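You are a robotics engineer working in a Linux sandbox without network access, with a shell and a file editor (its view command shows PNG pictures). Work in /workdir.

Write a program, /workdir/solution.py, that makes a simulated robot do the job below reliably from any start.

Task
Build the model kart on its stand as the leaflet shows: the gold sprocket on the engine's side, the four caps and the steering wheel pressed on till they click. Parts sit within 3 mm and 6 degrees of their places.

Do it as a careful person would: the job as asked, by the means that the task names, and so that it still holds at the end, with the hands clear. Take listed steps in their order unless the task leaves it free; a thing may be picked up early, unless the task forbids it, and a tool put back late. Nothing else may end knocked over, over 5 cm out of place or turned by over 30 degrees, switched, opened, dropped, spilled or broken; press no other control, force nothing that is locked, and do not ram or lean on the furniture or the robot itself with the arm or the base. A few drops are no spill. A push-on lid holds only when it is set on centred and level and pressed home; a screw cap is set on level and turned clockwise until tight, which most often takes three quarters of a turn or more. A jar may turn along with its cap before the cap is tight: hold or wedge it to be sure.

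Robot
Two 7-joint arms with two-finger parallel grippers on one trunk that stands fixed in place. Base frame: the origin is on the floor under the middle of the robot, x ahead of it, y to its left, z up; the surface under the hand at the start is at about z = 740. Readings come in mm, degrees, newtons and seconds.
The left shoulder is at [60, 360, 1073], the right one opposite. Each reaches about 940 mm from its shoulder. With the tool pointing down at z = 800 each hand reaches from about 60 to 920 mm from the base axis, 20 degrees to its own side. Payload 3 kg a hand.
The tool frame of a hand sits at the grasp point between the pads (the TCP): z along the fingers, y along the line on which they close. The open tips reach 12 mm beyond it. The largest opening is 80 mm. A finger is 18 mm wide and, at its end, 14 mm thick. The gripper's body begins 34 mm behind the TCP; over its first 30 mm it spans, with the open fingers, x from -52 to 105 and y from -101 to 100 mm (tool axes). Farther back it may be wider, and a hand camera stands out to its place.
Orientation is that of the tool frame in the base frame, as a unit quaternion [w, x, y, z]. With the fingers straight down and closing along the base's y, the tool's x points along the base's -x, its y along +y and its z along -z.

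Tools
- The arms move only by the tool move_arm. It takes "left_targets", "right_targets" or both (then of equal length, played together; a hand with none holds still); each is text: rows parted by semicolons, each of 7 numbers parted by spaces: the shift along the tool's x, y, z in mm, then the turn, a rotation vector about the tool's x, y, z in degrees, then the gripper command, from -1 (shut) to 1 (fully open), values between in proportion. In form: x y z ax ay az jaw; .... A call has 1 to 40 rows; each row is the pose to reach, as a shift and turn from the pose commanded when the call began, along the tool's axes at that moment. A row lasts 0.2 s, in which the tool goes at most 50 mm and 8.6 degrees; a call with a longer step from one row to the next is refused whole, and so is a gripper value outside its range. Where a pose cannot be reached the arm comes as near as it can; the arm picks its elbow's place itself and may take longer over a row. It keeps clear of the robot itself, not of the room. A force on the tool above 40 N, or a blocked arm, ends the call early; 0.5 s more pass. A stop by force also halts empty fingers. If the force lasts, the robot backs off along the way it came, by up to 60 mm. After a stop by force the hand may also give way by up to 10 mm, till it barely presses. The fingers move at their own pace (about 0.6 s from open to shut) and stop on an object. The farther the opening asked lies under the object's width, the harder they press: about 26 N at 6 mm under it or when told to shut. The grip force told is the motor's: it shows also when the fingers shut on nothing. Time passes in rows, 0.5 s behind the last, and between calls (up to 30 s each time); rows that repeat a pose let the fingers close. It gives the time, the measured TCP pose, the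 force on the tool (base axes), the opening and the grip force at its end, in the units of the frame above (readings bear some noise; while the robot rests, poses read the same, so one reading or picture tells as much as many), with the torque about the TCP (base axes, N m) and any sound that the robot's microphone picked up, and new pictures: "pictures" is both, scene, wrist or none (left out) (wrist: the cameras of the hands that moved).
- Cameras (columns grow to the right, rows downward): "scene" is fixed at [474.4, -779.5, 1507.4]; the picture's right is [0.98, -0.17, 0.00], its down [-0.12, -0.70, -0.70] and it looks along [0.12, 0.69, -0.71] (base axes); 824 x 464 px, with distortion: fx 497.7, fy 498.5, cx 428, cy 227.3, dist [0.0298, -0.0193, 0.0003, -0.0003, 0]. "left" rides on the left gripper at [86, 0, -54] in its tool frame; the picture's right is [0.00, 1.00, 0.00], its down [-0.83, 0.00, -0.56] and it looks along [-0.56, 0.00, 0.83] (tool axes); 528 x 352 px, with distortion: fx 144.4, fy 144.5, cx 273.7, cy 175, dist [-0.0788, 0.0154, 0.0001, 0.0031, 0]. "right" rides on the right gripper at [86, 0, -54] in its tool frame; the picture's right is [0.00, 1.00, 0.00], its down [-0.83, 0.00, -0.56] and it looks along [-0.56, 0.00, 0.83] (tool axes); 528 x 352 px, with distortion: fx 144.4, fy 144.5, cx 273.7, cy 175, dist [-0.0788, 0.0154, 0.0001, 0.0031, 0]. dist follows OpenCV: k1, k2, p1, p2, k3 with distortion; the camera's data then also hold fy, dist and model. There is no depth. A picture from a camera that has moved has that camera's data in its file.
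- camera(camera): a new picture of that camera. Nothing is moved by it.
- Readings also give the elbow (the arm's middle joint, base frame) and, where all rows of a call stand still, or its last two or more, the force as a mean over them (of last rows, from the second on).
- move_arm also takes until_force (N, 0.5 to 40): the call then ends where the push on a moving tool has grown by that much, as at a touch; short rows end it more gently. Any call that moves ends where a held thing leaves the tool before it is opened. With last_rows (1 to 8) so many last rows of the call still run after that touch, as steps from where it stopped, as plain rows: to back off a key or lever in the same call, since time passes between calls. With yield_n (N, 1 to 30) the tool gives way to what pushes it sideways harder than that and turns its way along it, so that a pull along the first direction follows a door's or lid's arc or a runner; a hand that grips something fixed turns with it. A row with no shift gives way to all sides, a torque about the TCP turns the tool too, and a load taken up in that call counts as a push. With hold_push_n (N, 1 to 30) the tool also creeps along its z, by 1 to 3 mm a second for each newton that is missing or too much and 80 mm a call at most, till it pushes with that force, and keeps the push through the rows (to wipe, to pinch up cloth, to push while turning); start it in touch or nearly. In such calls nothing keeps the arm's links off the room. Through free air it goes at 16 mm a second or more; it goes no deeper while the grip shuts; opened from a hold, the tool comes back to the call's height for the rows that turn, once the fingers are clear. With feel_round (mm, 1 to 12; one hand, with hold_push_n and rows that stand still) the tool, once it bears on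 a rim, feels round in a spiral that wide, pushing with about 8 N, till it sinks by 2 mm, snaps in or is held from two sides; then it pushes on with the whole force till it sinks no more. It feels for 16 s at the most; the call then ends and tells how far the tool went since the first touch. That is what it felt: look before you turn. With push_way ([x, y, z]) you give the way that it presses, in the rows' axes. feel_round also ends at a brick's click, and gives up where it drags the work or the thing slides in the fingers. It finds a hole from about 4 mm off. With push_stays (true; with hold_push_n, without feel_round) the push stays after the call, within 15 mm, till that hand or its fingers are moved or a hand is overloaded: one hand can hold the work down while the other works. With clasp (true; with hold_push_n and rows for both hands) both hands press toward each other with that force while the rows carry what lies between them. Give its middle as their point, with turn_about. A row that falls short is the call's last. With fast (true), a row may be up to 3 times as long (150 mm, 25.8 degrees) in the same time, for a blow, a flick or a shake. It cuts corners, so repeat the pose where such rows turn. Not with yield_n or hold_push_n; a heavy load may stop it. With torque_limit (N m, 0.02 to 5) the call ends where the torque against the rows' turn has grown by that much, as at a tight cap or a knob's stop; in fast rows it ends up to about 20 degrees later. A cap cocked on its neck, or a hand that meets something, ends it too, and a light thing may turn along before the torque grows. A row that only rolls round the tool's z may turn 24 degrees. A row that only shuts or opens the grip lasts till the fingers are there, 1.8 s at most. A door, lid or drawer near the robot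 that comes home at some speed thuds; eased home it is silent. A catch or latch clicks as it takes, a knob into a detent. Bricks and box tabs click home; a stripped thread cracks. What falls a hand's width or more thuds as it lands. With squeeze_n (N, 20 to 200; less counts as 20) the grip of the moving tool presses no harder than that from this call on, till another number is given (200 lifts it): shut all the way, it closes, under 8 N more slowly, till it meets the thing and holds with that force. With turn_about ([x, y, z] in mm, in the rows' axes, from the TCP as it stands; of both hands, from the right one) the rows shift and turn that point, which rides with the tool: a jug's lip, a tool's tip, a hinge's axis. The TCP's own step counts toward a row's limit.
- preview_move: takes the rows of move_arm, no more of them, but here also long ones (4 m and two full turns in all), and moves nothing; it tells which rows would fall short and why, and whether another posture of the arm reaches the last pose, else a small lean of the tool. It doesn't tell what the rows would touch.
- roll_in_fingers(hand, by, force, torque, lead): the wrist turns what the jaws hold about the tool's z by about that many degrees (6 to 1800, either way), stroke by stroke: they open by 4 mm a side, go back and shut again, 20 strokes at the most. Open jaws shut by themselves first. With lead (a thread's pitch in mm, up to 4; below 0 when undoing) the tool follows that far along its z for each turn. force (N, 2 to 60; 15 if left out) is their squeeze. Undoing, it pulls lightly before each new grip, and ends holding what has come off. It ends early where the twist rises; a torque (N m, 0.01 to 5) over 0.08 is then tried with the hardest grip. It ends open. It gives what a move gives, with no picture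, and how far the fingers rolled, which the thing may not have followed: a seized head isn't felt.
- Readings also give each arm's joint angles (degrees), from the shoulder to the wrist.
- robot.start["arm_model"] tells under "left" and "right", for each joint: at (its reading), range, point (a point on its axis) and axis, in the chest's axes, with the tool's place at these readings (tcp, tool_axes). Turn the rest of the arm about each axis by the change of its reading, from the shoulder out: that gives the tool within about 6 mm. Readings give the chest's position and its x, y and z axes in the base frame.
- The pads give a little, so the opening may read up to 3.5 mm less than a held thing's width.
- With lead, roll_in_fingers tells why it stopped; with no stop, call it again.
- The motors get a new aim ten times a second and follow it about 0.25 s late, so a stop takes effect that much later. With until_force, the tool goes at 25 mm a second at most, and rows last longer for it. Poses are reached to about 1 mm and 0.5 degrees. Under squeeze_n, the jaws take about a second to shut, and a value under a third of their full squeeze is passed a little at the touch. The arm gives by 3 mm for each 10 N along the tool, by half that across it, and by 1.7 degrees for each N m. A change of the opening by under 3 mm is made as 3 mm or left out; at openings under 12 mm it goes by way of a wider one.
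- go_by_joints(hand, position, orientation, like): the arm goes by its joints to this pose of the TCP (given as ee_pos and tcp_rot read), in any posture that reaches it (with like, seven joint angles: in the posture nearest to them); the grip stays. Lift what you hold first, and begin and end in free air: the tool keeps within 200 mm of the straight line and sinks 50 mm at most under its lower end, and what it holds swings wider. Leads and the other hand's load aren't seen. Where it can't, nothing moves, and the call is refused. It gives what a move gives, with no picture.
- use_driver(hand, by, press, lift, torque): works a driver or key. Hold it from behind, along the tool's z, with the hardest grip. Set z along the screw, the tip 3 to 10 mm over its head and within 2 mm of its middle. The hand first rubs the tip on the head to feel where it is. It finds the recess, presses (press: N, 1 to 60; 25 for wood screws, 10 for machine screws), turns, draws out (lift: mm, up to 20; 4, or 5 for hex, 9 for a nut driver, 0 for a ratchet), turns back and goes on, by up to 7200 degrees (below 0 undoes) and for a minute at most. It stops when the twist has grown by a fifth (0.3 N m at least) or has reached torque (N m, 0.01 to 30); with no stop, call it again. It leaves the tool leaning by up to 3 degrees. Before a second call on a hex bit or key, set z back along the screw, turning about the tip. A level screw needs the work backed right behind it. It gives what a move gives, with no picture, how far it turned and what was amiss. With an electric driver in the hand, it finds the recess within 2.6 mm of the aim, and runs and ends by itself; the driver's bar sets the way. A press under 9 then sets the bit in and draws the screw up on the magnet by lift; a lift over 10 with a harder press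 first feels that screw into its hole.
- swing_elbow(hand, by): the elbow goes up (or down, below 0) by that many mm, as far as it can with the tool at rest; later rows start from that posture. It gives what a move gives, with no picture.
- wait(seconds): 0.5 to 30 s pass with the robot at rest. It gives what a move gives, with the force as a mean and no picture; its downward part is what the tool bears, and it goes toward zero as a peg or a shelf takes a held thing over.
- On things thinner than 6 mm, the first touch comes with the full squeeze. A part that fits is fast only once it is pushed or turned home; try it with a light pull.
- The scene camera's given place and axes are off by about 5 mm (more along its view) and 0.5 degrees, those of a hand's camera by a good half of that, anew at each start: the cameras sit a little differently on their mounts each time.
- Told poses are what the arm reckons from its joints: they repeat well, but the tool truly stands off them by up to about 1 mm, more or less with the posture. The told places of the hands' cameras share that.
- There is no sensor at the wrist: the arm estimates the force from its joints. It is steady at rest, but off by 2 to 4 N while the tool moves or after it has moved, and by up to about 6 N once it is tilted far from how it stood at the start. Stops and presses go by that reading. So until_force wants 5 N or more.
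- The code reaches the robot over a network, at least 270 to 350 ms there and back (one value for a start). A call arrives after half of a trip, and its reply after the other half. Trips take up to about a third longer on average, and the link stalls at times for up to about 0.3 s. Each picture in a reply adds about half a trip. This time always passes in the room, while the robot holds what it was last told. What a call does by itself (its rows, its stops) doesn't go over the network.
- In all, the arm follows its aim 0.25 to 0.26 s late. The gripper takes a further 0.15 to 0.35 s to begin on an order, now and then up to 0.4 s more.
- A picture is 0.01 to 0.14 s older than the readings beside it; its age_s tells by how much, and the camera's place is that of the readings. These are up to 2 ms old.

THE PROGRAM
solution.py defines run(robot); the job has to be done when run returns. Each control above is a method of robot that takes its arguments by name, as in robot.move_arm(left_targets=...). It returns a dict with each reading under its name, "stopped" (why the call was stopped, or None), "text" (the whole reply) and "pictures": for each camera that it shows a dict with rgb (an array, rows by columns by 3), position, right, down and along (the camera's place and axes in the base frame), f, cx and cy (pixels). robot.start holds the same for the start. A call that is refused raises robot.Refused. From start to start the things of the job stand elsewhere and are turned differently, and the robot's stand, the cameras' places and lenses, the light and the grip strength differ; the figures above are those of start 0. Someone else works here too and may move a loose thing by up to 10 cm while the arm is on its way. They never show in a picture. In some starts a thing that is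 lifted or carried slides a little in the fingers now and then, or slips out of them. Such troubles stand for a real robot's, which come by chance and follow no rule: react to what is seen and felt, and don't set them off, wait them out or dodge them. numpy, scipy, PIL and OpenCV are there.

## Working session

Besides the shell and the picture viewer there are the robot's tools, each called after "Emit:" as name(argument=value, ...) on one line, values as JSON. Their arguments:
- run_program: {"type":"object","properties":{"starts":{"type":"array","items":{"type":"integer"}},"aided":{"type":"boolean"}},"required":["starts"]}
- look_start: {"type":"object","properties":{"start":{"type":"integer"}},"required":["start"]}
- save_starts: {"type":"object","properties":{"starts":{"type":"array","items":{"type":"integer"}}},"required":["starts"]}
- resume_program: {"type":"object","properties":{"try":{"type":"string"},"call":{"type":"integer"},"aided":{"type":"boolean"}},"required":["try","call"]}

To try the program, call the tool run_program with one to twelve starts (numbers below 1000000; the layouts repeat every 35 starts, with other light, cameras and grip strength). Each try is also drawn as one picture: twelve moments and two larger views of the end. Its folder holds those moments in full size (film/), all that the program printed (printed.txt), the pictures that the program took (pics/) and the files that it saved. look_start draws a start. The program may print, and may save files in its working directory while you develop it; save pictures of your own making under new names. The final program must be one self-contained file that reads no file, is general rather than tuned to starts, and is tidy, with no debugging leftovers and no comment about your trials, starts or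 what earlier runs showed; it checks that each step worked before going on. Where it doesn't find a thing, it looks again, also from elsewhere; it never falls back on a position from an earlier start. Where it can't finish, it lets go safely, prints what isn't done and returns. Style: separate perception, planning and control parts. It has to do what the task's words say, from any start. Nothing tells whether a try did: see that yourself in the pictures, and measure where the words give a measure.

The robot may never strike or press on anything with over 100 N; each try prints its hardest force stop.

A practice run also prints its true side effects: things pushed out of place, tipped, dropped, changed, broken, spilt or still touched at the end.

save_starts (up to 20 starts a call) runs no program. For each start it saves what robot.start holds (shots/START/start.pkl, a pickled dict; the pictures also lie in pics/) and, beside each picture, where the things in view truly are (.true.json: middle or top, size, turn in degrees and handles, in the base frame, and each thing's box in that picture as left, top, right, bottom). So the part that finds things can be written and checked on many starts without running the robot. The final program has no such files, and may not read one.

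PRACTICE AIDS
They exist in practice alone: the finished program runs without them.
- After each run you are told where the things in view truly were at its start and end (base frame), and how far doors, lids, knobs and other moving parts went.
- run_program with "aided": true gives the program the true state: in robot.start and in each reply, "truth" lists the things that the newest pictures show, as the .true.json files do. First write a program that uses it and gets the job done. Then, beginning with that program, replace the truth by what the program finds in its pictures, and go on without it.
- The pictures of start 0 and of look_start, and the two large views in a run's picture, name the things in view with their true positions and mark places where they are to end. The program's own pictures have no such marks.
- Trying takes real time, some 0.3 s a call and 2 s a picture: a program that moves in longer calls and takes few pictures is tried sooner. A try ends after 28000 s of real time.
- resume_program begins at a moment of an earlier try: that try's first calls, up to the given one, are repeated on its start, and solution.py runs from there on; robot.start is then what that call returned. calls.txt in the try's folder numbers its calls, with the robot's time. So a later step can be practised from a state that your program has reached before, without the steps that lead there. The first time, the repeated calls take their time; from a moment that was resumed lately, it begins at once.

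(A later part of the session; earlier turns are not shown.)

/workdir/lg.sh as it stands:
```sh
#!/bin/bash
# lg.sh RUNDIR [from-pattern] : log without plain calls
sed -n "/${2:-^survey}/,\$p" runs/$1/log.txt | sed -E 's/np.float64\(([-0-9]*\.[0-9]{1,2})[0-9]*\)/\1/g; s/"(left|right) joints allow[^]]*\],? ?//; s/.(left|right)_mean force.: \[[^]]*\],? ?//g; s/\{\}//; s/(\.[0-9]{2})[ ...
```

```bash
cd /workdir && cat src/40_fit.py && sed -n '/^class Sighting/,$p' src/45_search.py
```

```text
# ======================================================================================
# Perception: fitting a shape to the edges in pictures
# ======================================================================================

def first_hit(bodies, eye, rays):
    """Depth and paint of what rays meet first among (shape, pose) bodies."""
    depth, paint = np.full(len(rays), np.inf), np.full(len(rays), -1)
    for shape, pose in bodies:
        new_depth, new_paint = shape.cast(carry(inverse(pose), eye), rays @ pose[:3, :3])
        paint = np.where(new_depth < depth, new_paint, paint)
        depth = np.minimum(depth, new_depth)
    return depth, paint


class Outline:
    """The points at which a body should show an edge in a view; they can be carried along a little."""

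    def __init__(self, view, shape, pose, others=(), most=200):
        self.view = view
        rows, points, outward = shape.contours(carry(inverse(pose), view.eye))
        keep = np.flatnonzero(view.camera.holds(view.project(carry(pose, points))))
        stride = len(keep) // most + 1
        keep = keep[::stride]
        edges, points, outward = shape.edges[rows[keep]], points[keep], outward[keep]
        away = np.linalg.norm(carry(pose, points) - view.eye, axis=1)
        beside = carry(pose, points + outward * (0.7 * away / view.camera.focal[0])[:, None])
        depth, behind = first_hit([(shape, pose), *others], view.eye, unit(beside - view.eye))
        inside = shape.colours[edges[:, 13].astype(int)]
        seen = (depth > away - 1.5) & (behind != inside)
        self.own_points, self.own_outward, self.inside = points[seen], outward[seen], inside[seen]
        points, along = carry(pose, self.own_points), edges[seen, 3:6] @ pose[:3, :3].T
        pixels = view.project(points)
        along = (view.project(points + 0.1 * along) - pixels) / 0.1
        across = (view.project(points + 0.1 * self.own_outward @ pose[:3, :3].T) - pixels) / 0.1
        normals = unit(np.c_[-along[:, 1], along[:, 0]])
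        self.normals = normals * np.sign(dot(normals, across))[:, None]
        self.scale = np.maximum(dot(self.normals, across), 1e-3)
        self.length = np.linalg.norm(along, axis=1) * edges[seen, 14] * stride

    def edges(self, points, reach):
        """For each point: how far outward the picture's edge lies (pixels), and how clear it is."""
        steps = np.arange(-reach - 2, reach + 2.01, 0.5)
        strips = sample(self.view.image, self.view.project(points)[:, None] + steps[:, None] * self.normals[:, None])
        slope = np.linalg.norm(strips[:, 4:-2] - strips[:, 2:-4], axis=2)
        before, here, after = slope[:, :-2], slope[:, 1:-1], slope[:, 2:]
        places = steps[4:-4] + 0.25 * (before - after) / np.minimum(before - 2 * here + after, -1e-6)
        clear = np.where((here >= before) & (here > after), np.clip(here / (here + 12) * 2 - 0.4, 0, 1), 0)
        votes = VOTES[self.inside[:, None], tones_of(strips)]
        drop = np.where(self.inside[:, None] == STEEL, 0.7, np.clip(votes[:, 1:-7] - votes[:, 7:-1], -1, 1))
        clear = clear * np.maximum(0.4 + 0.6 * drop, 0.1)
        best = np.argmax(clear * np.exp(-0.5 * (np.clip(places, -99, 99) / (0.6 * reach)) ** 2), axis=1)
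        rows = np.arange(len(best))
        return np.where(clear[rows, best] > 0, places[rows, best], 0), clear[rows, best]

    def measure(self, pose, pivot, reach):
        """Normal equations for a shift of the body and a turn about the pivot; agreeing and whole length."""
        if len(self.own_points) == 0:
            return np.zeros((6, 6)), np.zeros(6), np.zeros(2)
        points, outward = carry(pose, self.own_points), self.own_outward @ pose[:3, :3].T
        offsets, clear = self.edges(points, reach)
        tolerance = max(0.5, 0.4 * reach)
        weights = clear / (1 + (offsets / tolerance) ** 2) ** 2 * np.minimum(self.length, 8) / 8
        weights *= (self.scale / (0.6 * tolerance)) ** 2
        slopes = np.c_[outward, np.radians(np.cross(points - pivot, outward))]
        agreeing = self.length @ (clear * np.exp(-0.5 * (offsets / 0.7) ** 2))
        return (slopes.T @ (slopes * weights[:, None]), slopes.T @ (weights * offsets / self.scale),
                np.array([agreeing, self.length.sum()]))


class Prior:
    """What is known of a pose beforehand: its spread in mm and degrees along and about given axes."""

    def __init__(self, pose, spread, axes=np.eye(3)):
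        self.pose = pose
        both = np.kron(np.eye(2), axes)
        self.firmness = both @ np.diag(1 / np.array(spread, float) ** 2) @ both.T

    def pull(self, pose, point):
        miss = np.r_[carry(self.pose, point) - carry(pose, point), rotvec(self.pose @ inverse(pose))]
        return self.firmness @ miss


class Fit:
    """The pose at which a shape's outline lies on the edges in some views, and how well it does."""

    def __init__(self, shape, prior, views, others=(), reaches=(3, 2, 1.5), point=None, start=None, most=200):
        point = shape.centre if point is None else point
        pose = prior.pose if start is None else start
        for reach in reaches:
            outlines = [Outline(view, shape, pose, [*view.fingers, *others], most) for view in views]
            for _ in range(3):
                pivot = carry(pose, point)
                firmness, pull, lengths = map(sum, zip(*(outline.measure(pose, pivot, reach) for outline in outlines)))
                step = np.linalg.solve(firmness + prior.firmness, pull + prior.pull(pose, point))
                pose = nudged(pose, 1.2 * step, pivot)
        self.pose, self.firmness = pose, firmness
        self.length, self.agreement = lengths[1], lengths[0] / (lengths[1] + 10)


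def calibrate(views, chassis_pose=None):
    """Corrects a camera's mount by the fingers in its views and, once that is known, by the chassis."""
    camera = views[0].camera
    still = copy.copy(views[0])
    still.image = np.mean([view.image for view in views], axis=0)
    if chassis_pose is None:
        camera.offset[:3] = rough_offset(still)
    firmness = np.diag(1 / np.array([4, 4, 4, 0.35, 0.35, 0.35, 5, 5, 5, 5, 5, 5]) ** 2)
    for reach in (2.5, 2.5, 2, 2, 1.5, 1.5, 1.5):
        matrix, vector = firmness.copy(), -firmness @ np.r_[camera.offset, np.zeros(6)]
        terms = [(still, *finger) for finger in still.fingers]
        terms += [(view, CHASSIS.shape, chassis_pose) for view in views
                  if chassis_pose is not None and np.linalg.norm(view.eye - chassis_pose[:3, 3]) < 330]
        for view, shape, pose in terms:
            view.remount()
            outline = Outline(view, shape, pose, () if shape is FINGER else view.fingers, 300)
            own_matrix, own_vector, _ = outline.measure(pose, view.eye, reach)
            link = np.c_[-np.kron(np.eye(2), view.pose[:3, :3]), np.eye(6)]
            link[:3, 9:] = np.radians(np.cross(np.eye(3), view.eye - pose[:3, 3])).T
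            link[:, 6:] *= shape is not FINGER
            weight = 2.0 if shape is FINGER else 0.15
            matrix += weight * link.T @ own_matrix @ link
            vector += weight * link.T @ own_vector
        step = 1.2 * np.linalg.solve(matrix, vector)
        camera.offset = camera.offset + step[:6]
        if chassis_pose is not None:
            chassis_pose = nudged(chassis_pose, step[6:], chassis_pose[:3, 3])
    for view in views:
        view.remount()


def rough_offset(view):
    """The shift of a camera off its told place that puts the fingers' outlines on the strongest edges."""
    outlines = [(Outline(view, shape, pose), pose) for shape, pose in view.fingers]
    local = np.vstack([carry(inverse(view.told) @ pose, outline.own_points) for outline, pose in outlines])
    normals = np.vstack([outline.normals for outline, _ in outlines])
    shifts = np.array(list(itertools.product(np.arange(-15, 15.1, 1.5), repeat=3)))
    pixels = view.camera.project(local - shifts[:, None])
    steps = np.linalg.norm(sample(view.image, pixels + 1.2 * normals) - sample(view.image, pixels - 1.2 * normals), axis=2)
    return shifts[np.argmax(np.minimum(steps, 60).mean(1))]


class Sighting:
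    """Where a part was found, and how sure that is."""

    def __init__(self, kind, pose, score):
        self.kind, self.pose, self.score = kind, pose, score

    @property
    def body(self):
        return self.kind.shape, self.pose

    @property
    def centre(self):
        return carry(self.pose, self.kind.shape.centre)

    @property
    def upright(self):
        return tilt_of(self.kind.nearest_twin(self.pose, np.eye(4))) < 12


class Search:
    """Looks for one kind of part on the ground, within some distance of a point."""

    def __init__(self, gallery, ground, kind, upright=False):
        self.gallery, self.ground, self.kind, self.looks = gallery, ground, kind, looks_of(kind)
        self.rests = 1 if upright else len(self.looks.rests)
        self.random = np.random.default_rng(0)

    def best(self, cells, hints=()):
        """The best sighting over ground cells; hints are poses to be tried in any case."""
        poses = np.array([*self._seeds(cells), *hints])
        if len(poses) == 0:
            return None
        poses, scores = self._refined(poses)
        upright = (poses[:, None] @ self.kind.symmetries[:2])[..., 2, 2].max(1) > 0.9
        rivals = [*hints[:1], *distinct(self.kind, poses[upright], scores[upright], 2, 5, 20),
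                  *distinct(self.kind, poses[~upright], scores[~upright], 3, 5, 20)]
        return max(map(self.settled, rivals), key=lambda sighting: sighting.score)

    def _seeds(self, cells):
        gallery, looks, shape = self.gallery, self.looks, self.kind.shape
        numbers = gallery.nearest(cells + 15 * UP, 3)
        yaws = turns_about(np.outer(np.linspace(0, 360, max(12, round(0.45 * shape.radius)), endpoint=False), UP))
        poses, views, ups = [], [], np.zeros((0, 3))
        for number, (rest, (anchor, paint)) in enumerate(zip(looks.rests[:self.rests], looks.anchors)):
            if len(ups) and (ups @ (rest @ self.kind.symmetries)[:, 2, :3].T).max() > 0.98:
                continue
            ups = np.vstack([ups, rest[2, :3]])
            rest = shift(z=self.kind.raised * (number == 0)) @ rest
            spot = carry(rest, anchor)
            votes = gallery.votes_at(cells + spot[2] * UP, numbers, paint)
            rows = np.argsort(-votes)[:1500]
            rows = rows[votes[rows] > -0.2]
            placed = np.tile(yaws @ shift(-spot[0], -spot[1]) @ rest, (len(rows), 1, 1, 1)).astype(np.float32)
            placed[..., :3, 3] += cells[rows, None]
            poses.append(placed.reshape(-1, 4, 4))
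            views.append(np.repeat(numbers[rows], len(yaws), axis=0))
        poses, views = np.concatenate(poses), np.concatenate(views)
        rows = np.argsort(-gallery.likeness(looks, poses, views[:, :2], 18))[:3000]
        poses = poses[rows].astype(float)
        scores = gallery.likeness(looks, poses, views[rows]) + 0.1 * (poses[:, 2, 2] > 0.9)
        return distinct(self.kind, poses, scores, 40, 8, 30)

    def _oddness(self, poses):
        """How much poses speak against themselves by sinking into the ground, floating or leaning."""
        gaps = self.ground.clearance(carry(poses, self.looks.hull)).min(1)
        leans = np.degrees(np.arccos(np.clip(poses[:, 2, :3] @ self.looks.rests[:, 2, :3].T, -1, 1)))
        leans = np.minimum(leans, 30) / 30 + 1.5 * (np.arange(leans.shape[1]) > 0)
        return 0.03 * np.maximum(-gaps - 1, 0) + 0.01 * np.clip(gaps - 1 - self.kind.raised, 0, 12) + 0.05 * leans.min(1)

    def _refined(self, poses):
        gallery, looks, shape = self.gallery, self.looks, self.kind.shape
        swing = min(14, 400 / shape.radius)
        for size, count in ((1, 40), (0.8, 40), (0.7, 30), (0.5, 20), (0.4, 20), (0.3, 14), (0.2, 14), (0.15, 14)):
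            centres = carry(poses, shape.centre)
            steps = self.random.normal(size=(len(poses), 20, 6)) * size * (self.random.random((len(poses), 20, 6)) < 0.5)
            steps[:, 0] = 0
            turns = np.einsum("nij,nkj->nki", poses[:, :3, :3], steps[..., 3:] * self._swings())
            tried = turns_about(turns.reshape(-1, 3), np.repeat(centres, 20, axis=0), 3.5 * steps[..., :3].reshape(-1, 3))
            tried = tried @ np.repeat(poses, 20, axis=0)
            scores = gallery.likeness(looks, tried, np.repeat(gallery.nearest(centres, 5), 20, axis=0))
            scores = (scores - self._oddness(tried)).reshape(-1, 20)
            order = np.argsort(-scores.max(1) - 0.1 * (poses[:, 2, 2] > 0.9))[:count]
            poses, scores = tried.reshape(-1, 20, 4, 4)[order, scores.argmax(1)[order]], scores.max(1)[order]
        return poses, scores

    def _swings(self):
        """How far to try turning about each of the shape's axes: less where its ends would swing wide."""
        half = (self.kind.shape.high - self.kind.shape.low) / 2
        return np.minimum(16, 330 / np.sqrt((half ** 2).sum() - half ** 2))

    def settled(self, pose):
        """Fits the edges, with the part resting flat on the ground if that does about as well as leaning."""
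        gallery, shape = self.gallery, self.kind.shape
        numbers = gallery.nearest(carry(pose, shape.centre)[None], 5)
        views = [gallery.views[number] for number in numbers[0]]
        others = nearby(gallery.known, carry(pose, shape.centre), shape.radius + 80)
        fits = [Fit(shape, Prior(pose, (3, 3, 3, 8, 8, 8)), views, others)]
        resting = self._resting(fits[0].pose)
        if resting is not None:
            fits.append(Fit(shape, Prior(resting, (3, 3, 0.4, 0.1, 0.1, 8)), views, others, (2, 1.5)))
        fit = fits[-1] if fits[-1].agreement > 0.9 * fits[0].agreement else fits[0]
        likeness = gallery.likeness(self.looks, fit.pose[None], numbers)[0]
        score = 0.7 * likeness + fit.agreement + 0.4 * shading(shape, fit.pose, views) - self._oddness(fit.pose[None])[0]
        return Sighting(self.kind, fit.pose, score)

    def _resting(self, pose):
        """The pose laid flat on its nearest side, if it lies nearly so and wholly on one level."""
        ups = self.looks.rests[:, 2, :3] @ pose[:3, :3].T
        up, centre = ups[np.argmax(ups[:, 2] + 0.01 * (np.arange(len(ups)) == 0))], carry(pose, self.kind.shape.centre)
        pose = shift(*centre) @ levelled(up) @ shift(*-centre) @ pose
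        corners = carry(pose, self.kind.shape.corners)
        gap = (corners[:, 2] - self.ground.height(corners)).min()
        if up[2] < np.cos(np.radians(12)):
            return None
        return shift(z=-gap) @ pose if abs(gap) < 3 else pose


def nearby(bodies, point, distance):
    return [(shape, pose) for shape, pose in bodies
            if np.linalg.norm(carry(pose, shape.centre) - point) < distance + shape.radius]


def ground_cells(ground, middle, half, step=4.0):
    """Points on the ground within a rectangle."""
    axes = [np.arange(centre - reach, centre + reach, step) for centre, reach in zip(middle, half)]
    cells = np.stack(np.meshgrid(*axes, 0.0), axis=-1).reshape(-1, 3)
    cells[:, 2] = ground.height(cells)
    return cells
```

```bash
cd /workdir && ./lg.sh 014_start35 '===== engine' | sed '/===== fuel/,$d' | grep -v settle | cut -c1-190
```

```text
===== engine
   #276 t543 move l 7r  -> [731.1, 244.7, 845.0] F[-0.9, -0.6, -0.2] w80.0  
   #277 pic l
   #278 t546 move l 5r  -> [670.0, 346.3, 844.4] F[-1.2, 1.3, 0.5] w80.0  
   #279 pic l
examine engine (1.12, array([1. , 1.2]), 'at 733.3 313.5 774.6 yaw -149 tilt 0 TRUE ngine [-1.3 -1.5 -2.6] yaw -149.0 tilt 0')
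plan engine ('left', True, 0.9, 22.20, 36.20, 33.20, '[729.0 310.9 790.5 | -173.4 -48.4 0.0]', '[9.9 0.0 40.5 | -0.0 -180.0 -0.0]')
   #280 t549 move l 4r  -> [728.4, 309.7, 815.5] F[-3.0, 2.0, 0.1] w36.3  
   #281 pic l
confirm [-0.4 0.2 0.7 | 0.1 -0.2 -0.5] 0.5 [-0.0 0.1 0.1 | 0.0 -0.0 -0.3] 0.5 at 733.3 313.4 774.7 yaw -149 tilt 0 TRUE ngine [-1.3 -1.4 -2.7] yaw -149.0 tilt 0
   #282 t552 move l 9r {'until_force': 7.0} -> [728.1, 310.3, 790.3] F[-2.7, 1.1, 1.5] w36.3  
   #283 t554 move l 3r {'until_force': 7.0} -> [729.2, 311.0, 790.3] F[-3.4, 0.5, 0.7] w36.3  
   #284 t555 move l 1r  -> [729.2, 311.0, 790.3] F[-3.2, 0.4, 0.6] w22.2  
grip 22.2 22.20 [-0.2 0.0 -0.3 | -0.0 0.1 -0.2]
   #285 t556 move l 3r  -> [728.3, 311.1, 816.3] F[-2.5, 1.5, -0.2] w22.2  
   #286 t558 move l 1r  -> [729.9, 311.2, 830.3] F[-2.5, 1.6, 2.0] w22.2  
   #287 pic l
in hand [-0.3 -0.0 -0.1 | -0.2 0.6 0.0] 0.47 302 at 735.0 314.3 814.9 yaw -149 tilt 0 TRUE ngine [-2.  -1.3 -2.9] yaw -149.0 tilt 0
   #288 t560 move l 11r  -> [682.0, 154.1, 868.4] F[-1.6, 0.3, 1.0] w0.0 row 7 (left hand): the held thing left the tool; the commanded pose is 
go failed left (94.00, 21.19) [ -8.8  37.1  30.2 102.5 -24.8  46.7 -77.6]
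   #289 t564 move l 14r  -> [430.2, 349.7, 1050.2] F[-2.8, -0.7, 1.2] w0.0  
   #290 t566 go_b l 1r {'hand': 'left'} -> [429.7, 350.0, 1050.1] F[-1.1, 0.1, 2.8] w0.0  
   #291 t570 move l 15r  -> [654.3, 62.7, 868.9] F[-1.6, 2.9, 0.1] w0.0  
   #292 t574 move l 15r {'until_force': 7.0} -> [655.0, 64.5, 818.8] F[-1.9, 1.5, 2.4] w0.0  
   #293 pic l
chassis [-1.2 0.8 0.1 | -0.1 -0.3 -0.1] 0.53 2075
aim [0.1 -0.2 0.7 | 0.0 0.5 0.0] chassis [-1.2 0.8 0.1 | -0.1 -0.3 -0.1]
   #294 t576 move l 3r {'until_force': 7.0} -> [655.0, 64.5, 816.2] F[-1.8, 0.8, 2.3] w0.0  
ready [1.6 -0.4 9.2 | 0.4 -0.0 0.0]
   #295 t577 move l 3r {'until_force': 7.0} -> [655.8, 66.7, 815.9] F[-1.5, 0.7, 1.7] w0.0  
ready [-0.4 -0.0 8.9 | -0.2 -0.3 0.0]
   #296 t581 move l 15r {'until_force': 7.0} -> [655.9, 66.3, 803.4] F[-0.8, 0.2, 1.2] w0.0  
down [-0.0 0.1 -3.6 | -0.2 -0.3 0.0] [-0.8  0.2  1.2]
   #297 t582 move l 1r  -> [650.0, 65.4, 806.6] F[-22.3, 5.5, 15.1] w29.6  
   #298 t584 move l 4r  -> [655.8, 66.1, 828.0] F[-0.7, 1.9, 0.3] w33.1  
   #299 pic l
after [0.5 1.0 0.4 | 2.1 -0.9 -0.8] 0.16 at 655.7 70.4 792.0 yaw -91 tilt 2
   #300 t585 move l 1r  -> [654.0, 63.4, 866.8] F[-1.1, 0.4, 0.0] w33.1  
== checkpoint 300 fitted 10 real 475 cpu 50 MB 343
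```

```bash
cd /workdir && for s in 35 37 38 42; do echo "--- $s"; ./lg.sh 014_start$s | grep -E '^=====|^down|^pressed|^after|go failed|blocked|held thing|above 40|^grip|^in hand' | sed -E 's/ at [0-9-].*TRUE/ TRUE/; s/ at [0-9]+\.[0-9].*$//' | awk '/^=====/{printf "\n%s %s: ", $2,$3; next} /^down/{printf "dn%s%s%s ", $2" ", $3" ", $4; next} /^pressed/{printf "pr %s c%s ", $4, $NF; next} /^after/{printf "aft %s %s %s %s %s %s a=%s ", $2,$3,$4,$6,$7,$8,$9; next} /^grip/{printf "g%s/%s ", $2,$3; next} /^in hand/{printf "ih(%s %s %s a%s) ", $3,$5,$8,$10; next} {printf "{%s} ", substr($0,1,120)}' | cut -c1-260; done
```

```text
--- 35

rear axle: g12.1/12.16 g12.1/12.16 ih([-1.2 -0.0 0.3 a0.68) ih([-0.0 -0.1 -0.1 a0.61) dn[-0.2 0.5 -5.4 aft [0.1 1.4 -3.3 -3.8 -0.1 -0.0] a=0.6 
axle cap: g29.6/30.00 ih([-1.4 -0.4 0.0 a0.61) ih([0.1 0.1 0.3 a0.62) dn[0.2 0.7 5.5 pr -1.7 c1 aft [0.2 -0.1 0.1 -0.1 -0.1 0.1] a=0.64 
axle cap: g28.9/30.00 ih([0.5 0.3 0.3 a0.52) ih([0.5 0.7 1.8 a0.5) ih([-0.2 0.2 0.6 a0.53) dn[-0.0 0.0 2.2 pr -0.2 c2 aft [0.1 -0.3 0.5 -0.1 0.1 -0.3] a=0.63 
front wheel: g40.6/41.20 ih([-0.1 0.3 1.3 a0.74) ih([-0.0 0.1 -1.0 a0.62) dn[0.5 0.4 -0.0 aft [-0.1 0.5 -0.3 4.0 0.3 0.1] a=0.63 
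front wheel: g13.7/14.00 ih([-0.3 0.4 1.8 a0.67) ih([0.0 0.0 0.6 a0.53) dn[-0.4 -0.7 -0.0 aft [-0.6 -0.9 -0.4 -0.1 0.4 -0.5] a=0.59 
kingpin cap: g13.7/15.07 ih([-0.2 -0.0 0.0 a0.51) ih([0.1 -0.1 -0.2 a0.58) dn[-0.3 0.2 2.0 pr 0.9 c3 aft [-0.3 0.1 2.1 0.1 0.6 -0.1] a=0.73 
kingpin cap: g14.0/15.07 ih([-0.4 -0.2 -0.8 a0.71) ih([-0.2 -0.1 0.1 a0.56) dn[0.5 -0.2 1.8 pr 0.5 c4 aft [-0.8 -0.4 0.8 -0.1 -0.4 0.2] a=0.62 
seat : g44.5/44.40 ih([-0.2 -0.3 -1.1 a0.68) ih([0.2 -0.3 -0.4 a0.51) dn[1.1 -0.3 2.2 aft [0.1 -0.4 0.3 -0.2 -0.4 0.2] a=0.5 
radiator : g9.8/10.00 ih([-0.3 -0.3 -1.0 a0.44) ih([0.3 -0.1 0.6 a0.53) dn[-0.3 0.1 1.0 aft [0.4 -0.4 1.0 -0.0 0.1 1.4] a=0.55 
engine : g22.2/22.20 ih([-0.3 -0.1 0.6 a0.47) {   #288 t560 move l 11r  -> [682.0, 154.1, 868.4] F[-1.6, 0.3, 1.0] w0.0 row 7 (left hand): the held thing left the tool} {go failed left (94.00, 21.19) [ -8.8  37.1  30.2 102.5 -24.8  46.7 -77.6]} dn[-0.0 0.1 -3.
fuel tank: g25.4/26.00 ih([-0.0 0.3 -0.8 a0.65) ih([-0.5 0.4 1.2 a0.64) ih([-0.3 0.1 0.3 a0.62) dn[0.5 0.5 -0.4 aft [0.2 0.8 -0.7 0.1 -0.8 -1.0] a=0.55 
silencer : g16.8/17.25 ih([0.0 -0.7 0.4 a0.41) ih([0.6 -0.6 0.5 a0.4) dn[-0.2 -0.4 0.7 aft [0.0 -0.4 0.3 0.3 -0.2 0.6] a=0.35 
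steering column: g10.5/10.39 ih([0.4 0.1 1.5 a0.53) ih([0.8 -0.4 -1.2 a0.36) dn[-0.4 0.2 1.0 aft [-0.1 -0.7 1.1 0.1 0.9 -0.2] a=0.46 
steering wheel: g42.1/42.59 ih([-0.8 0.1 -0.0 a0.65) ih([0.1 0.0 -0.7 a0.28) ih([-0.1 0.1 0.2 a0.29) dn[-0.7 -0.3 2.2 pr 0.2 c5 aft [0.9 0.2 -0.4 -0.4 -4.3 -0.1] a=0.22 
nose cone: g32.4/32.30 ih([-0.3 -0.1 0.5 a0.78) ih([0.3 -0.1 0.2 a0.77) ih([0.1 -0.1 -0.0 a0.76) dn[-0.3 0.1 0.2 aft [-1.3 -0.2 -0.6 -0.4 -4.1 0.0] a=0.78 
number panel: g27.7/27.80 ih([-1.1 -0.4 -0.3 a0.54) ih([-1.1 -0.9 1.8 a0.47) dn[-0.9 0.4 1.5 aft [-0.4 -0.9 0.7 -0.4 -1.6 -0.2] a=0.58 
rear bumper: g17.6/17.60 ih([-0.0 0.4 0.2 a0.92) ih([-0.3 0.2 0.2 a0.69) dn[-0.1 0.5 4.0 aft [0.1 -0.8 1.0 0.0 -0.6 -0.2] a=0.65 
side pod: g26.1/26.50 ih([-1.3 0.8 -0.2 a0.84) ih([0.0 -0.1 -0.4 a0.72) ih([0.2 -0.1 0.0 a0.71) dn[0.1 0.4 0.6 aft [-0.7 0.4 0.3 -0.3 -0.6 -0.2] a=0.74 
side pod: g26.1/26.50 ih([-0.9 -0.4 0.6 a0.81) ih([0.1 -0.2 -1.0 a0.82) dn[0.4 0.1 0.6 aft [0.1 -0.7 1.3 -0.3 -0.1 -0.0] a=0.81 
--- 37

rear axle: g11.9/12.16 ih([-1.6 -0.2 0.3 a0.76) ih([-0.0 -0.1 -0.1 a0.62) dn[-0.5 1.3 -5.9 aft [-0.2 1.7 -2.4 -3.4 -1.1 0.4] a=0.39 
axle cap: g29.5/30.00 ih([-1.1 -0.7 -1.0 a0.87) ih([0.2 -0.1 -0.3 a0.71) dn[0.5 0.2 5.6 pr 5.3 c0 aft [-0.6 -0.0 4.9 -0.2 -2.6 0.9] a=0.83 
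axle cap: g11.2/12.00 ih([-0.2 -0.3 1.0 a0.74) g29.5/30.00 ih([-1.9 -1.4 -2.1 a0.77) ih([0.4 -0.2 -0.7 a0.81) dn[-0.3 1.1 4.1 pr 0.7 c1 aft [0.9 0.3 0.3 0.4 0.5 -0.1] a=0.85 
front wheel: g40.3/41.20 ih([1.0 0.0 2.2 a0.69) ih([-0.1 0.1 0.4 a0.7) ih([-0.0 0.0 0.7 a0.72) dn[-0.3 0.2 0.6 aft [-1.0 -0.8 0.4 -3.1 0.3 -0.6] a=0.65 
front wheel: g40.3/41.20 ih([-0.1 0.4 1.1 a0.69) ih([-0.0 0.0 0.7 a0.67) dn[0.6 -0.5 -0.8 aft [-0.4 0.6 -0.9 2.6 -0.4 -1.1] a=0.6 
kingpin cap: g14.0/15.07 ih([-0.2 -0.4 -0.6 a0.75) ih([0.2 -0.2 -0.1 a0.61) dn[0.1 0.7 1.9 pr 0.8 c2 aft [0.8 0.1 1.8 -0.1 0.6 -0.1] a=0.81 
kingpin cap: g14.0/15.07 ih([-0.3 -0.4 -0.4 a0.77) ih([-0.0 0.1 -0.2 a0.72) dn[-0.3 1.4 1.4 pr 0.3 c3 aft [-1.3 0.8 0.3 0.3 0.3 -0.0] a=0.68 
seat : g44.3/44.40 ih([-1.5 -0.3 -0.5 a0.57) ih([-0.3 0.2 -0.1 a0.34) ih([0.3 -0.2 0.0 a0.4) dn[0.1 -0.3 1.0 aft [-0.7 0.0 1.6 -0.8 0.4 0.2] a=0.33 
radiator : g9.4/10.00 ih([0.4 -0.5 -0.3 a0.64) ih([0.2 -0.1 -0.3 a0.67) ih([0.1 -0.1 -0.0 a0.65) dn[0.2 0.9 1.4 aft [0.5 -0.3 0.8 -0.0 -0.9 -0.6] a=0.63 
engine : g22.3/22.20 ih([0.4 -0.5 -1.7 a0.52) ih([-0.2 0.1 1.0 a0.53) ih([-0.1 0.0 -0.3 a0.59) dn[0.3 -0.1 7.7 aft [-1.2 -0.3 1.8 0.3 0.7 0.2] a=0.49 
fuel tank: {go failed right (212.91, 0.65) [163.3 -73.1 -95.2  31.7 -76.9 101.6 -14. ]} g23.4/24.00 ih([-1.0 -0.4 1.1 a0.6) ih([-0.3 0.1 1.1 a0.55) ih([-0.1 0.1 0.1 a0.54) dn[0.2 0.2 -0.4 aft [0.2 0.7 -0.7 -0.6 1.1 -1.2] a=0.4 
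silencer : g71.3/71.60 ih([1.3 0.2 0.3 a0.72) ih([0.2 -0.5 -0.4 a0.49) dn[0.4 -0.1 1.5 aft [-0.1 0.3 0.9 0.0 -0.4 0.1] a=0.5 
steering column: g10.4/10.39 ih([0.3 0.1 0.9 a0.5) ih([-0.3 -0.2 -2.8 a0.39) ih([0.2 -0.2 -1.2 a0.41) dn[-0.8 0.6 1.8 aft [0.1 -0.2 -0.0 0.6 0.2 -0.4] a=0.47 
steering wheel: g42.5/42.59 ih([0.8 -0.3 -0.2 a0.78) ih([0.1 0.1 0.1 a0.29) dn[0.1 0.1 3.1 pr 1.7 c4 aft [0.7 0.3 0.9 -0.1 -2.9 0.1] a=0.27 
nose cone: g32.0/32.30 ih([1.4 0.2 0.2 a0.85) ih([0.1 -0.0 0.2 a0.77) dn[-0.4 -0.1 0.9 aft [-1.2 -0.1 -0.5 -0.3 -4.4 -0.0] a=0.78 
number panel: g27.4/27.80 ih([1.3 0.2 -0.2 a0.74) ih([-0.1 -0.0 0.0 a0.68) ih([0.0 0.0 0.1 a0.68) dn[0.3 -0.1 0.4 aft [-0.7 -0.5 -0.2 0.8 1.4 -0.9] a=0.65 
rear bumper: g17.6/17.60 ih([-0.2 0.3 1.1 a0.94) ih([-0.1 0.2 0.0 a0.74) dn[-0.3 -0.2 0.6 aft [-0.1 0.8 0.4 0.5 -0.3 0.2] a=0.75 
side pod: g25.9/26.50 ih([-1.1 0.4 -0.2 a0.91) ih([0.0 -0.0 -0.1 a0.81) dn[0.0 -0.2 0.7 aft [-0.4 0.2 0.5 -1.7 0.1 -0.1] a=0.8 
side pod: g25.9/26.50 ih([0.0 -0.1 0.4 a0.92) ih([-0.2 0.2 0.4 a0.86) ih([-0.1 0.1 0.2 a0.87) dn[-0.0 0.3 0.8 aft [-0.8 -0.5 1.0 -2.1 0.1 -0.1] a=0.83 
--- 38

rear axle: g12.0/12.16 ih([0.9 -0.0 0.4 a0.68) ih([-0.0 -0.1 -0.0 a0.6) dn[0.0 0.1 0.2 aft [0.4 -0.4 0.4 -0.0 -0.5 0.0] a=0.62 
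axle cap: g29.6/30.00 ih([-1.1 0.2 1.0 a0.82) ih([0.8 0.6 0.7 a0.67) dn[-0.2 -0.3 1.4 pr -2.2 c1 aft [0.2 0.0 0.4 -0.1 -0.0 -0.2] a=0.68 
axle cap: g29.4/30.00 ih([-0.1 0.1 0.3 a0.84) ih([0.3 0.0 -0.4 a0.68) dn[-0.4 -0.6 1.1 pr -1.2 c2 aft [0.1 -0.1 1.0 0.1 0.1 0.1] a=0.74 
front wheel: g40.5/41.20 ih([-0.3 0.2 0.1 a0.56) ih([-0.2 0.1 0.1 a0.71) ih([-0.1 0.0 0.3 a0.72) dn[-0.1 0.1 0.1 aft [0.3 -0.0 0.3 -3.7 -0.1 0.5] a=0.61 
front wheel: g40.5/41.20 ih([-0.2 -0.1 1.4 a0.65) ih([0.2 0.0 0.0 a0.59) dn[0.2 0.6 0.2 aft [0.3 -0.2 0.4 -2.6 -0.3 1.2] a=0.62 
kingpin cap: g14.3/15.07 ih([-0.2 -0.4 -0.8 a0.53) ih([0.3 -0.1 -0.6 a0.59) dn[0.3 0.4 1.4 pr -2.3 c3 aft [-0.1 -0.3 1.1 0.1 0.2 -0.2] a=0.78 
kingpin cap: g13.9/15.07 ih([-0.7 -0.8 -1.1 a0.74) ih([0.2 -0.2 -0.4 a0.72) dn[-0.1 -0.3 6.6 pr -1.2 c3 aft [0.0 -0.1 -1.0 -0.0 0.1 0.0] a=0.14 
seat : g44.3/44.40 ih([0.5 0.4 -0.1 a0.75) ih([0.0 -0.0 -0.2 a0.39) dn[0.3 0.5 0.5 aft [0.4 0.2 0.3 -0.0 0.1 -0.1] a=0.39 
radiator : g9.7/10.00 ih([-0.3 -0.4 1.2 a0.51) ih([0.5 -0.3 -0.3 a0.54) dn[-0.6 -0.8 1.0 aft [-0.2 0.3 1.9 0.6 -0.0 -0.2] a=0.44 
engine : g22.5/22.20 ih([-0.1 0.0 -1.0 a0.58) ih([-0.1 0.1 0.2 a0.51) dn[0.5 0.4 5.3 aft [-1.2 -0.4 2.0 -0.4 0.3 -0.8] a=0.48 
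fuel tank: g23.5/24.00 ih([-1.4 -0.5 2.0 a0.65) ih([-0.1 0.0 0.4 a0.5) dn[0.4 0.4 -0.3 aft [-0.1 -0.5 -0.3 0.7 1.0 0.8] a=0.36 
silencer : g16.6/17.25 ih([-0.1 -0.3 0.7 a0.49) ih([0.2 0.1 -0.8 a0.44) dn[0.3 -1.0 1.0 aft [0.1 -0.5 1.6 -0.1 0.2 0.1] a=0.38 
steering column: g10.5/10.39 ih([-0.8 -0.2 -2.7 a0.57) ih([-0.4 -0.6 -0.1 a0.38) dn[-1.0 -0.0 1.8 aft [-0.1 0.3 0.9 -0.3 0.3 0.5] a=0.49 
steering wheel: g42.4/42.59 ih([0.2 -0.1 -0.8 a0.74) ih([0.3 -0.2 -0.3 a0.4) dn[-0.3 0.2 2.0 pr -3.7 c4 aft [-0.0 0.6 1.0 0.4 0.9 -0.0] a=0.52 
nose cone: g32.3/32.30 ih([-0.5 -0.8 0.1 a0.61) ih([0.1 0.1 0.2 a0.58) dn[0.2 0.8 1.2 aft [-0.8 0.4 0.5 0.0 1.5 0.2] a=0.73 
number panel: g27.5/27.80 ih([-0.4 0.2 3.2 a0.74) ih([-0.2 -0.4 -4.4 a0.67) ih([-0.1 -0.1 -1.6 a0.61) dn[0.1 -0.3 9.0 aft [0.9 1.2 2.0 0.6 3.3 -1.5] a=0.48 
rear bumper: g17.6/17.60 ih([0.1 0.7 0.6 a0.94) ih([-0.2 -0.1 -0.1 a0.67) dn[-0.6 -0.5 0.8 aft [-0.3 -0.2 1.6 -0.1 -0.1 0.1] a=0.71 
side pod: g26.2/26.50 ih([-0.3 0.1 0.0 a0.88) ih([0.1 -0.2 0.0 a0.82) dn[0.1 -0.4 1.2 aft [-0.1 0.2 1.3 -0.9 0.3 -0.0] a=0.77 
side pod: g26.0/26.50 ih([-0.3 -0.0 0.3 a0.9) ih([0.2 -0.1 0.3 a0.8) dn[-0.6 0.0 1.4 aft [-0.1 0.1 2.1 -1.6 0.1 -0.2] a=0.83 
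--- 42

rear axle: g11.9/12.16 ih([-0.4 -0.5 0.1 a0.7) ih([0.0 0.0 0.0 a0.61) dn[0.1 0.0 -0.1 aft [0.8 -0.1 -0.1 -0.0 -1.4 -0.1] a=0.58 
axle cap: g29.6/30.00 ih([-1.0 0.0 -0.6 a0.8) ih([-0.2 0.1 -0.2 a0.69) dn[0.2 0.6 1.4 pr -0.4 c1 aft [0.5 0.4 0.4 0.3 -0.2 -0.8] a=0.63 
axle cap: g11.6/12.00 ih([-0.4 -0.0 -0.4 a0.8) g29.2/30.00 ih([-0.1 -0.1 0.0 a0.7) ih([0.4 -0.2 -0.7 a0.8) dn[-0.6 0.0 0.9 pr 0.7 c1 aft [0.1 0.1 1.5 0.6 0.3 0.3] a=0.8 
front wheel: g40.5/41.20 ih([-0.2 0.7 0.5 a0.74) ih([-0.0 -0.0 1.0 a0.65) dn[0.6 -0.5 -0.1 aft [-0.9 -0.7 0.4 -4.1 -0.2 0.2] a=0.52 
front wheel: g35.0/35.82 ih([1.8 -0.5 -0.7 a0.64) g35.0/35.82 ih([1.8 -1.0 0.2 a0.83) g40.1/41.20 ih([0.5 1.2 -0.1 a0.7) ih([-0.0 0.2 -1.0 a0.48) dn[0.2 -0.4 -3.8 aft [-0.8 0.4 -0.5 4.0 0.2 -0.6] a=0.56 
kingpin cap: g13.9/15.07 ih([-0.2 -0.1 -0.2 a0.51) ih([0.2 0.1 -0.2 a0.6) dn[-0.6 -0.6 5.2 pr 0.6 c2 aft [-0.5 0.5 0.3 0.5 -0.2 0.1] a=0.62 
kingpin cap: g13.9/15.07 ih([0.3 -0.0 -0.1 a0.48) ih([0.5 -0.2 -0.3 a0.61) ih([0.3 -0.2 -0.4 a0.6) dn[-0.5 -0.3 1.3 pr -0.6 c3 aft [0.8 -0.2 1.1 0.2 0.1 -0.1] a=0.79 
seat : g44.5/44.40 ih([-0.1 -0.2 -0.4 a0.64) ih([-0.0 -0.2 -0.5 a0.49) ih([0.0 0.0 0.1 a0.48) dn[0.1 -0.3 1.3 aft [0.2 0.5 0.8 -0.0 -0.2 0.0] a=0.49 
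radiator : g9.5/10.00 ih([-0.7 -0.6 -0.1 a0.56) ih([-0.1 -0.1 -0.3 a0.38) dn[-0.1 0.3 1.2 aft [-0.1 -0.3 1.5 0.0 -0.3 0.1] a=0.6 
engine : g22.4/22.20 ih([0.6 -0.5 0.1 a0.51) ih([-0.5 0.1 -0.6 a0.46) dn[0.4 -0.2 7.0 aft [-1.1 -0.1 1.6 0.3 0.3 -0.9] a=0.49 
fuel tank: g23.5/24.00 ih([-1.5 0.3 1.9 a0.73) ih([0.1 -0.0 1.3 a0.47) dn[-0.2 -0.6 -0.8 aft [0.1 -0.2 -0.4 -0.2 1.0 -0.2] a=0.27 
silencer : g16.7/17.25 ih([0.2 -0.7 0.4 a0.57) ih([-0.0 -0.1 0.2 a0.43) dn[0.3 0.0 1.3 aft [0.1 -0.7 1.2 -0.2 0.5 -0.8] a=0.45 
steering column: g10.5/10.39 ih([0.1 0.7 -0.7 a0.49) ih([-0.2 0.3 0.1 a0.4) dn[0.7 0.1 0.7 aft [-0.1 -0.3 1.1 -0.3 -0.0 -0.4] a=0.44 
steering wheel: g42.5/42.59 ih([0.5 0.2 0.5 a0.71) ih([0.1 -0.1 -0.3 a0.3) dn[-0.1 0.3 2.5 pr 0.7 c4 aft [0.7 -0.2 0.4 -0.3 -3.4 -0.2] a=0.21 
nose cone: g32.0/32.30 ih([1.5 1.1 0.1 a0.85) ih([0.0 0.0 0.0 a0.77) ih([-0.0 0.0 0.0 a0.78) dn[-0.3 0.8 0.3 aft [-0.3 0.2 0.5 0.0 -0.0 0.1] a=0.78 
number panel: g27.5/27.80 ih([0.1 -0.5 4.3 a0.66) ih([-0.0 -0.2 -1.3 a0.51) ih([-0.0 -0.1 -0.5 a0.53) dn[1.1 0.1 1.3 aft [-0.6 -0.2 0.5 -0.0 0.8 -0.2] a=0.61 
rear bumper: g17.7/17.60 ih([-0.5 0.3 -1.4 a0.84) ih([-0.4 0.3 -0.6 a0.74) ih([-0.1 0.1 -0.0 a0.74) dn[0.7 1.2 -0.3 aft [0.5 0.8 1.2 2.4 -0.6 0.3] a=0.74 
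side pod: g26.2/26.50 ih([1.0 0.4 0.1 a0.84) ih([0.1 -0.1 -0.1 a0.76) ih([-0.0 -0.0 0.0 a0.76) dn[0.5 0.1 0.8 aft [-0.2 0.7 1.0 0.7 -0.3 -0.1] a=0.77 
side pod: g26.2/26.50 ih([0.6 0.2 0.8 a0.84) ih([0.0 -0.1 -1.3 a0.81) ih([0.2 -0.2 0.4 a0.82) dn[0.2 -0.4 0.5 aft [-0.7 -0.3 0.5 -1.6 -0.2 -0.2] a=0.81 
```

```bash
cd /workdir && ./lg.sh 014_start37 '===== rear axle' | sed '/===== front wheel/,$d' | grep -v -E 'settle|pic ' | cut -c1-170 | sed -n '12,60p'
```

```text
grip 11.9 12.16 [-0.2 -0.2 0.1 | 0.4 0.1 -0.4]
   #61 t130 move l 3r  -> [744.6, 236.2, 796.6] F[0.9, 0.4, -0.9] w11.9  
   #62 t131 move l 1r  -> [744.3, 235.5, 811.3] F[1.3, 0.8, -1.9] w11.9  
in hand [-1.6 -0.0 -0.2 | -0.1 0.3 -0.3] 0.76 714 at 744.3 234.8 808.5 yaw 90 tilt 179 TRUE  axle [-1.3 -0.8  1.5] yaw -90.0 tilt 3
   #64 t134 move l 6r  -> [692.2, 116.1, 807.4] F[0.7, 0.0, -1.2] w11.9  
   #65 t135 move l 5r {'until_force': 7.0} -> [697.0, 115.3, 799.4] F[0.9, -0.1, -1.7] w11.9  
in hand [-0.0 -0.0 -0.1 | -0.1 -0.1 0.1] 0.62 711 at 696.7 114.6 795.9 yaw 90 tilt 180 TRUE  axle [-1.7 -0.6  1.1] yaw -90.0 tilt 2
chassis [-0.1 2.6 0.7 | -0.0 -0.1 0.3] 0.64 3350
aim [-0.9 -0.2 0.4 | -0.3 -0.1 0.6] chassis [-0.0 0.0 0.7 | -0.0 -0.1 0.0]
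   #67 t137 move l 3r {'until_force': 7.0} -> [696.6, 116.4, 797.3] F[1.5, -0.4, -1.0] w11.9  
ready [0.9 -2.2 -14.3 | -0.2 -0.0 0.1]
   #68 t139 move l 3r {'until_force': 7.0} -> [698.6, 115.2, 797.3] F[0.3, -0.7, -0.4] w11.9  
ready [-0.3 -0.2 -14.3 | 0.3 -0.0 -0.2]
   #69 t142 move l 21r {'until_force': 7.0} -> [700.1, 115.0, 788.9] F[1.3, 0.7, 0.7] w11.9 row 14 (left hand): TOUCH; the commanded pose now lies on the row's li 
down [-0.5 1.3 -5.9 | -0.4 -0.1 -0.3] [1.3 0.7 0.7]
   #70 t144 move l 1r  -> [700.3, 115.0, 788.9] F[1.3, 0.9, 0.4] w18.7  
   #71 t146 move l 4r  -> [699.1, 115.0, 813.3] F[-0.2, 0.3, -0.4] w18.7  
after [-0.2 1.7 -2.4 | -3.4 -1.1 0.4] 0.39 at 698.7 115.4 782.2 yaw 90 tilt 176 TRUE  axle [-0.7 -1.4  2.8] yaw -90.0 tilt 6
   #73 t147 move l 1r  -> [692.6, 116.4, 808.1] F[-0.4, -0.4, 0.2] w18.7  
== checkpoint 73 fitted 1 real 146 cpu 25 MB 342
===== axle cap
   #74 t156 move l 31r  -> [729.7, 305.7, 826.0] F[0.1, 2.0, -0.1] w79.9  
   #76 t158 move l 5r  -> [669.9, 409.2, 826.2] F[0.2, 0.3, 0.0] w79.9  
examine axle cap (1.73, array([1.1, 0.1]), 'at 667.9 339.7 755.6 yaw 119 tilt 0')
plan axle cap ('left', True, 1.3, 30.00, 44.00, 41.00, '[667.9 339.7 764.0 | -174.2 -45.4 -0.0]', '[-0.0 0.0 14.9 | 127.3 127.3 0.0]')
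   #78 t166 move l 28r  -> [667.5, 340.0, 789.0] F[0.6, 0.3, -0.8] w43.9  
confirm [-0.2 -0.2 -0.2 | 0.1 0.2 -0.0] 0.84 [-0.1 -0.1 -0.2 | -0.0 -0.0 -0.1] 0.84 at 668.0 339.7 755.4 yaw 119 tilt 0
   #80 t169 move l 9r {'until_force': 7.0} -> [667.3, 340.4, 764.0] F[0.9, 1.0, -0.9] w43.9  
   #81 t170 move l 3r {'until_force': 7.0} -> [667.7, 339.6, 763.9] F[0.5, 2.2, -0.1] w43.9  
   #82 t172 move l 1r  -> [667.7, 339.6, 763.8] F[0.5, 2.0, -0.2] w29.5  
grip 29.5 30.00 [0.3 0.1 0.0 | -0.3 0.3 -0.0]
   #83 t174 move l 3r  -> [667.2, 339.9, 788.0] F[0.7, -0.1, -1.1] w29.5  
   #84 t175 move l 1r  -> [668.4, 339.4, 804.0] F[0.9, 0.5, -1.0] w29.5  
in hand [-1.1 -0.0 -0.7 | 0.7 -1.0 -0.5] 0.87 83 at 669.2 338.8 796.5 yaw 120 tilt 1
   #86 t178 move l 8r  -> [740.9, 115.5, 823.4] F[0.7, -0.9, -0.1] w29.5  
   #87 t180 move l 6r {'until_force': 7.0} -> [744.2, 115.9, 809.1] F[0.8, 0.3, -0.1] w29.5  
in hand [0.2 0.1 -0.1 | 0.4 -0.3 -0.4] 0.71 83 at 744.8 115.5 801.4 yaw 90 tilt 0
chassis [0.3 0.2 0.5 | 0.0 -0.1 -0.3] 0.62 2119
aim [0.3 -1.4 -0.3 | 0.2 -0.4 0.3] chassis [0.3 0.2 0.5 | 0.0 -0.1 -0.3]
   #89 t182 move l 3r {'until_force': 7.0} -> [743.4, 115.9, 806.9] F[0.6, 0.2, -0.7] w29.5  
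ready [0.6 0.7 8.9 | 0.2 0.3 0.4]
   #90 t183 move l 3r {'until_force': 7.0} -> [743.9, 115.4, 807.4] F[1.4, 0.2, -0.3] w29.5  
ready [0.2 0.1 9.4 | -0.0 -0.2 -0.2]
   #91 t186 move l 16r {'until_force': 7.0} -> [743.8, 115.7, 803.6] F[1.1, -0.3, 0.9] w29.5 row 9 (left hand): TOUCH; the commanded pose now lies on the row's lin 
down [0.5 0.2 5.6 | -0.0 -0.2 -0.2] [ 1.1 -0.3  0.9]
   #92 t190 move l 20r {'until_force': 28} -> [743.8, 115.4, 803.3] F[-0.9, -0.7, 2.7] w29.5 row 16 (left hand): TOUCH; the commanded pose now lies on the row's li 
pressed [0.2 0.2 5.3 | -0.1 -0.1 0.1] [-0.9 -0.7  2.7] 0
   #93 t192 move l 1r  -> [743.7, 115.5, 803.4] F[1.2, -0.3, -0.8] w40.3  
   #94 t193 move l 4r  -> [743.2, 116.5, 827.4] F[1.0, 1.0, -0.7] w40.3  
```

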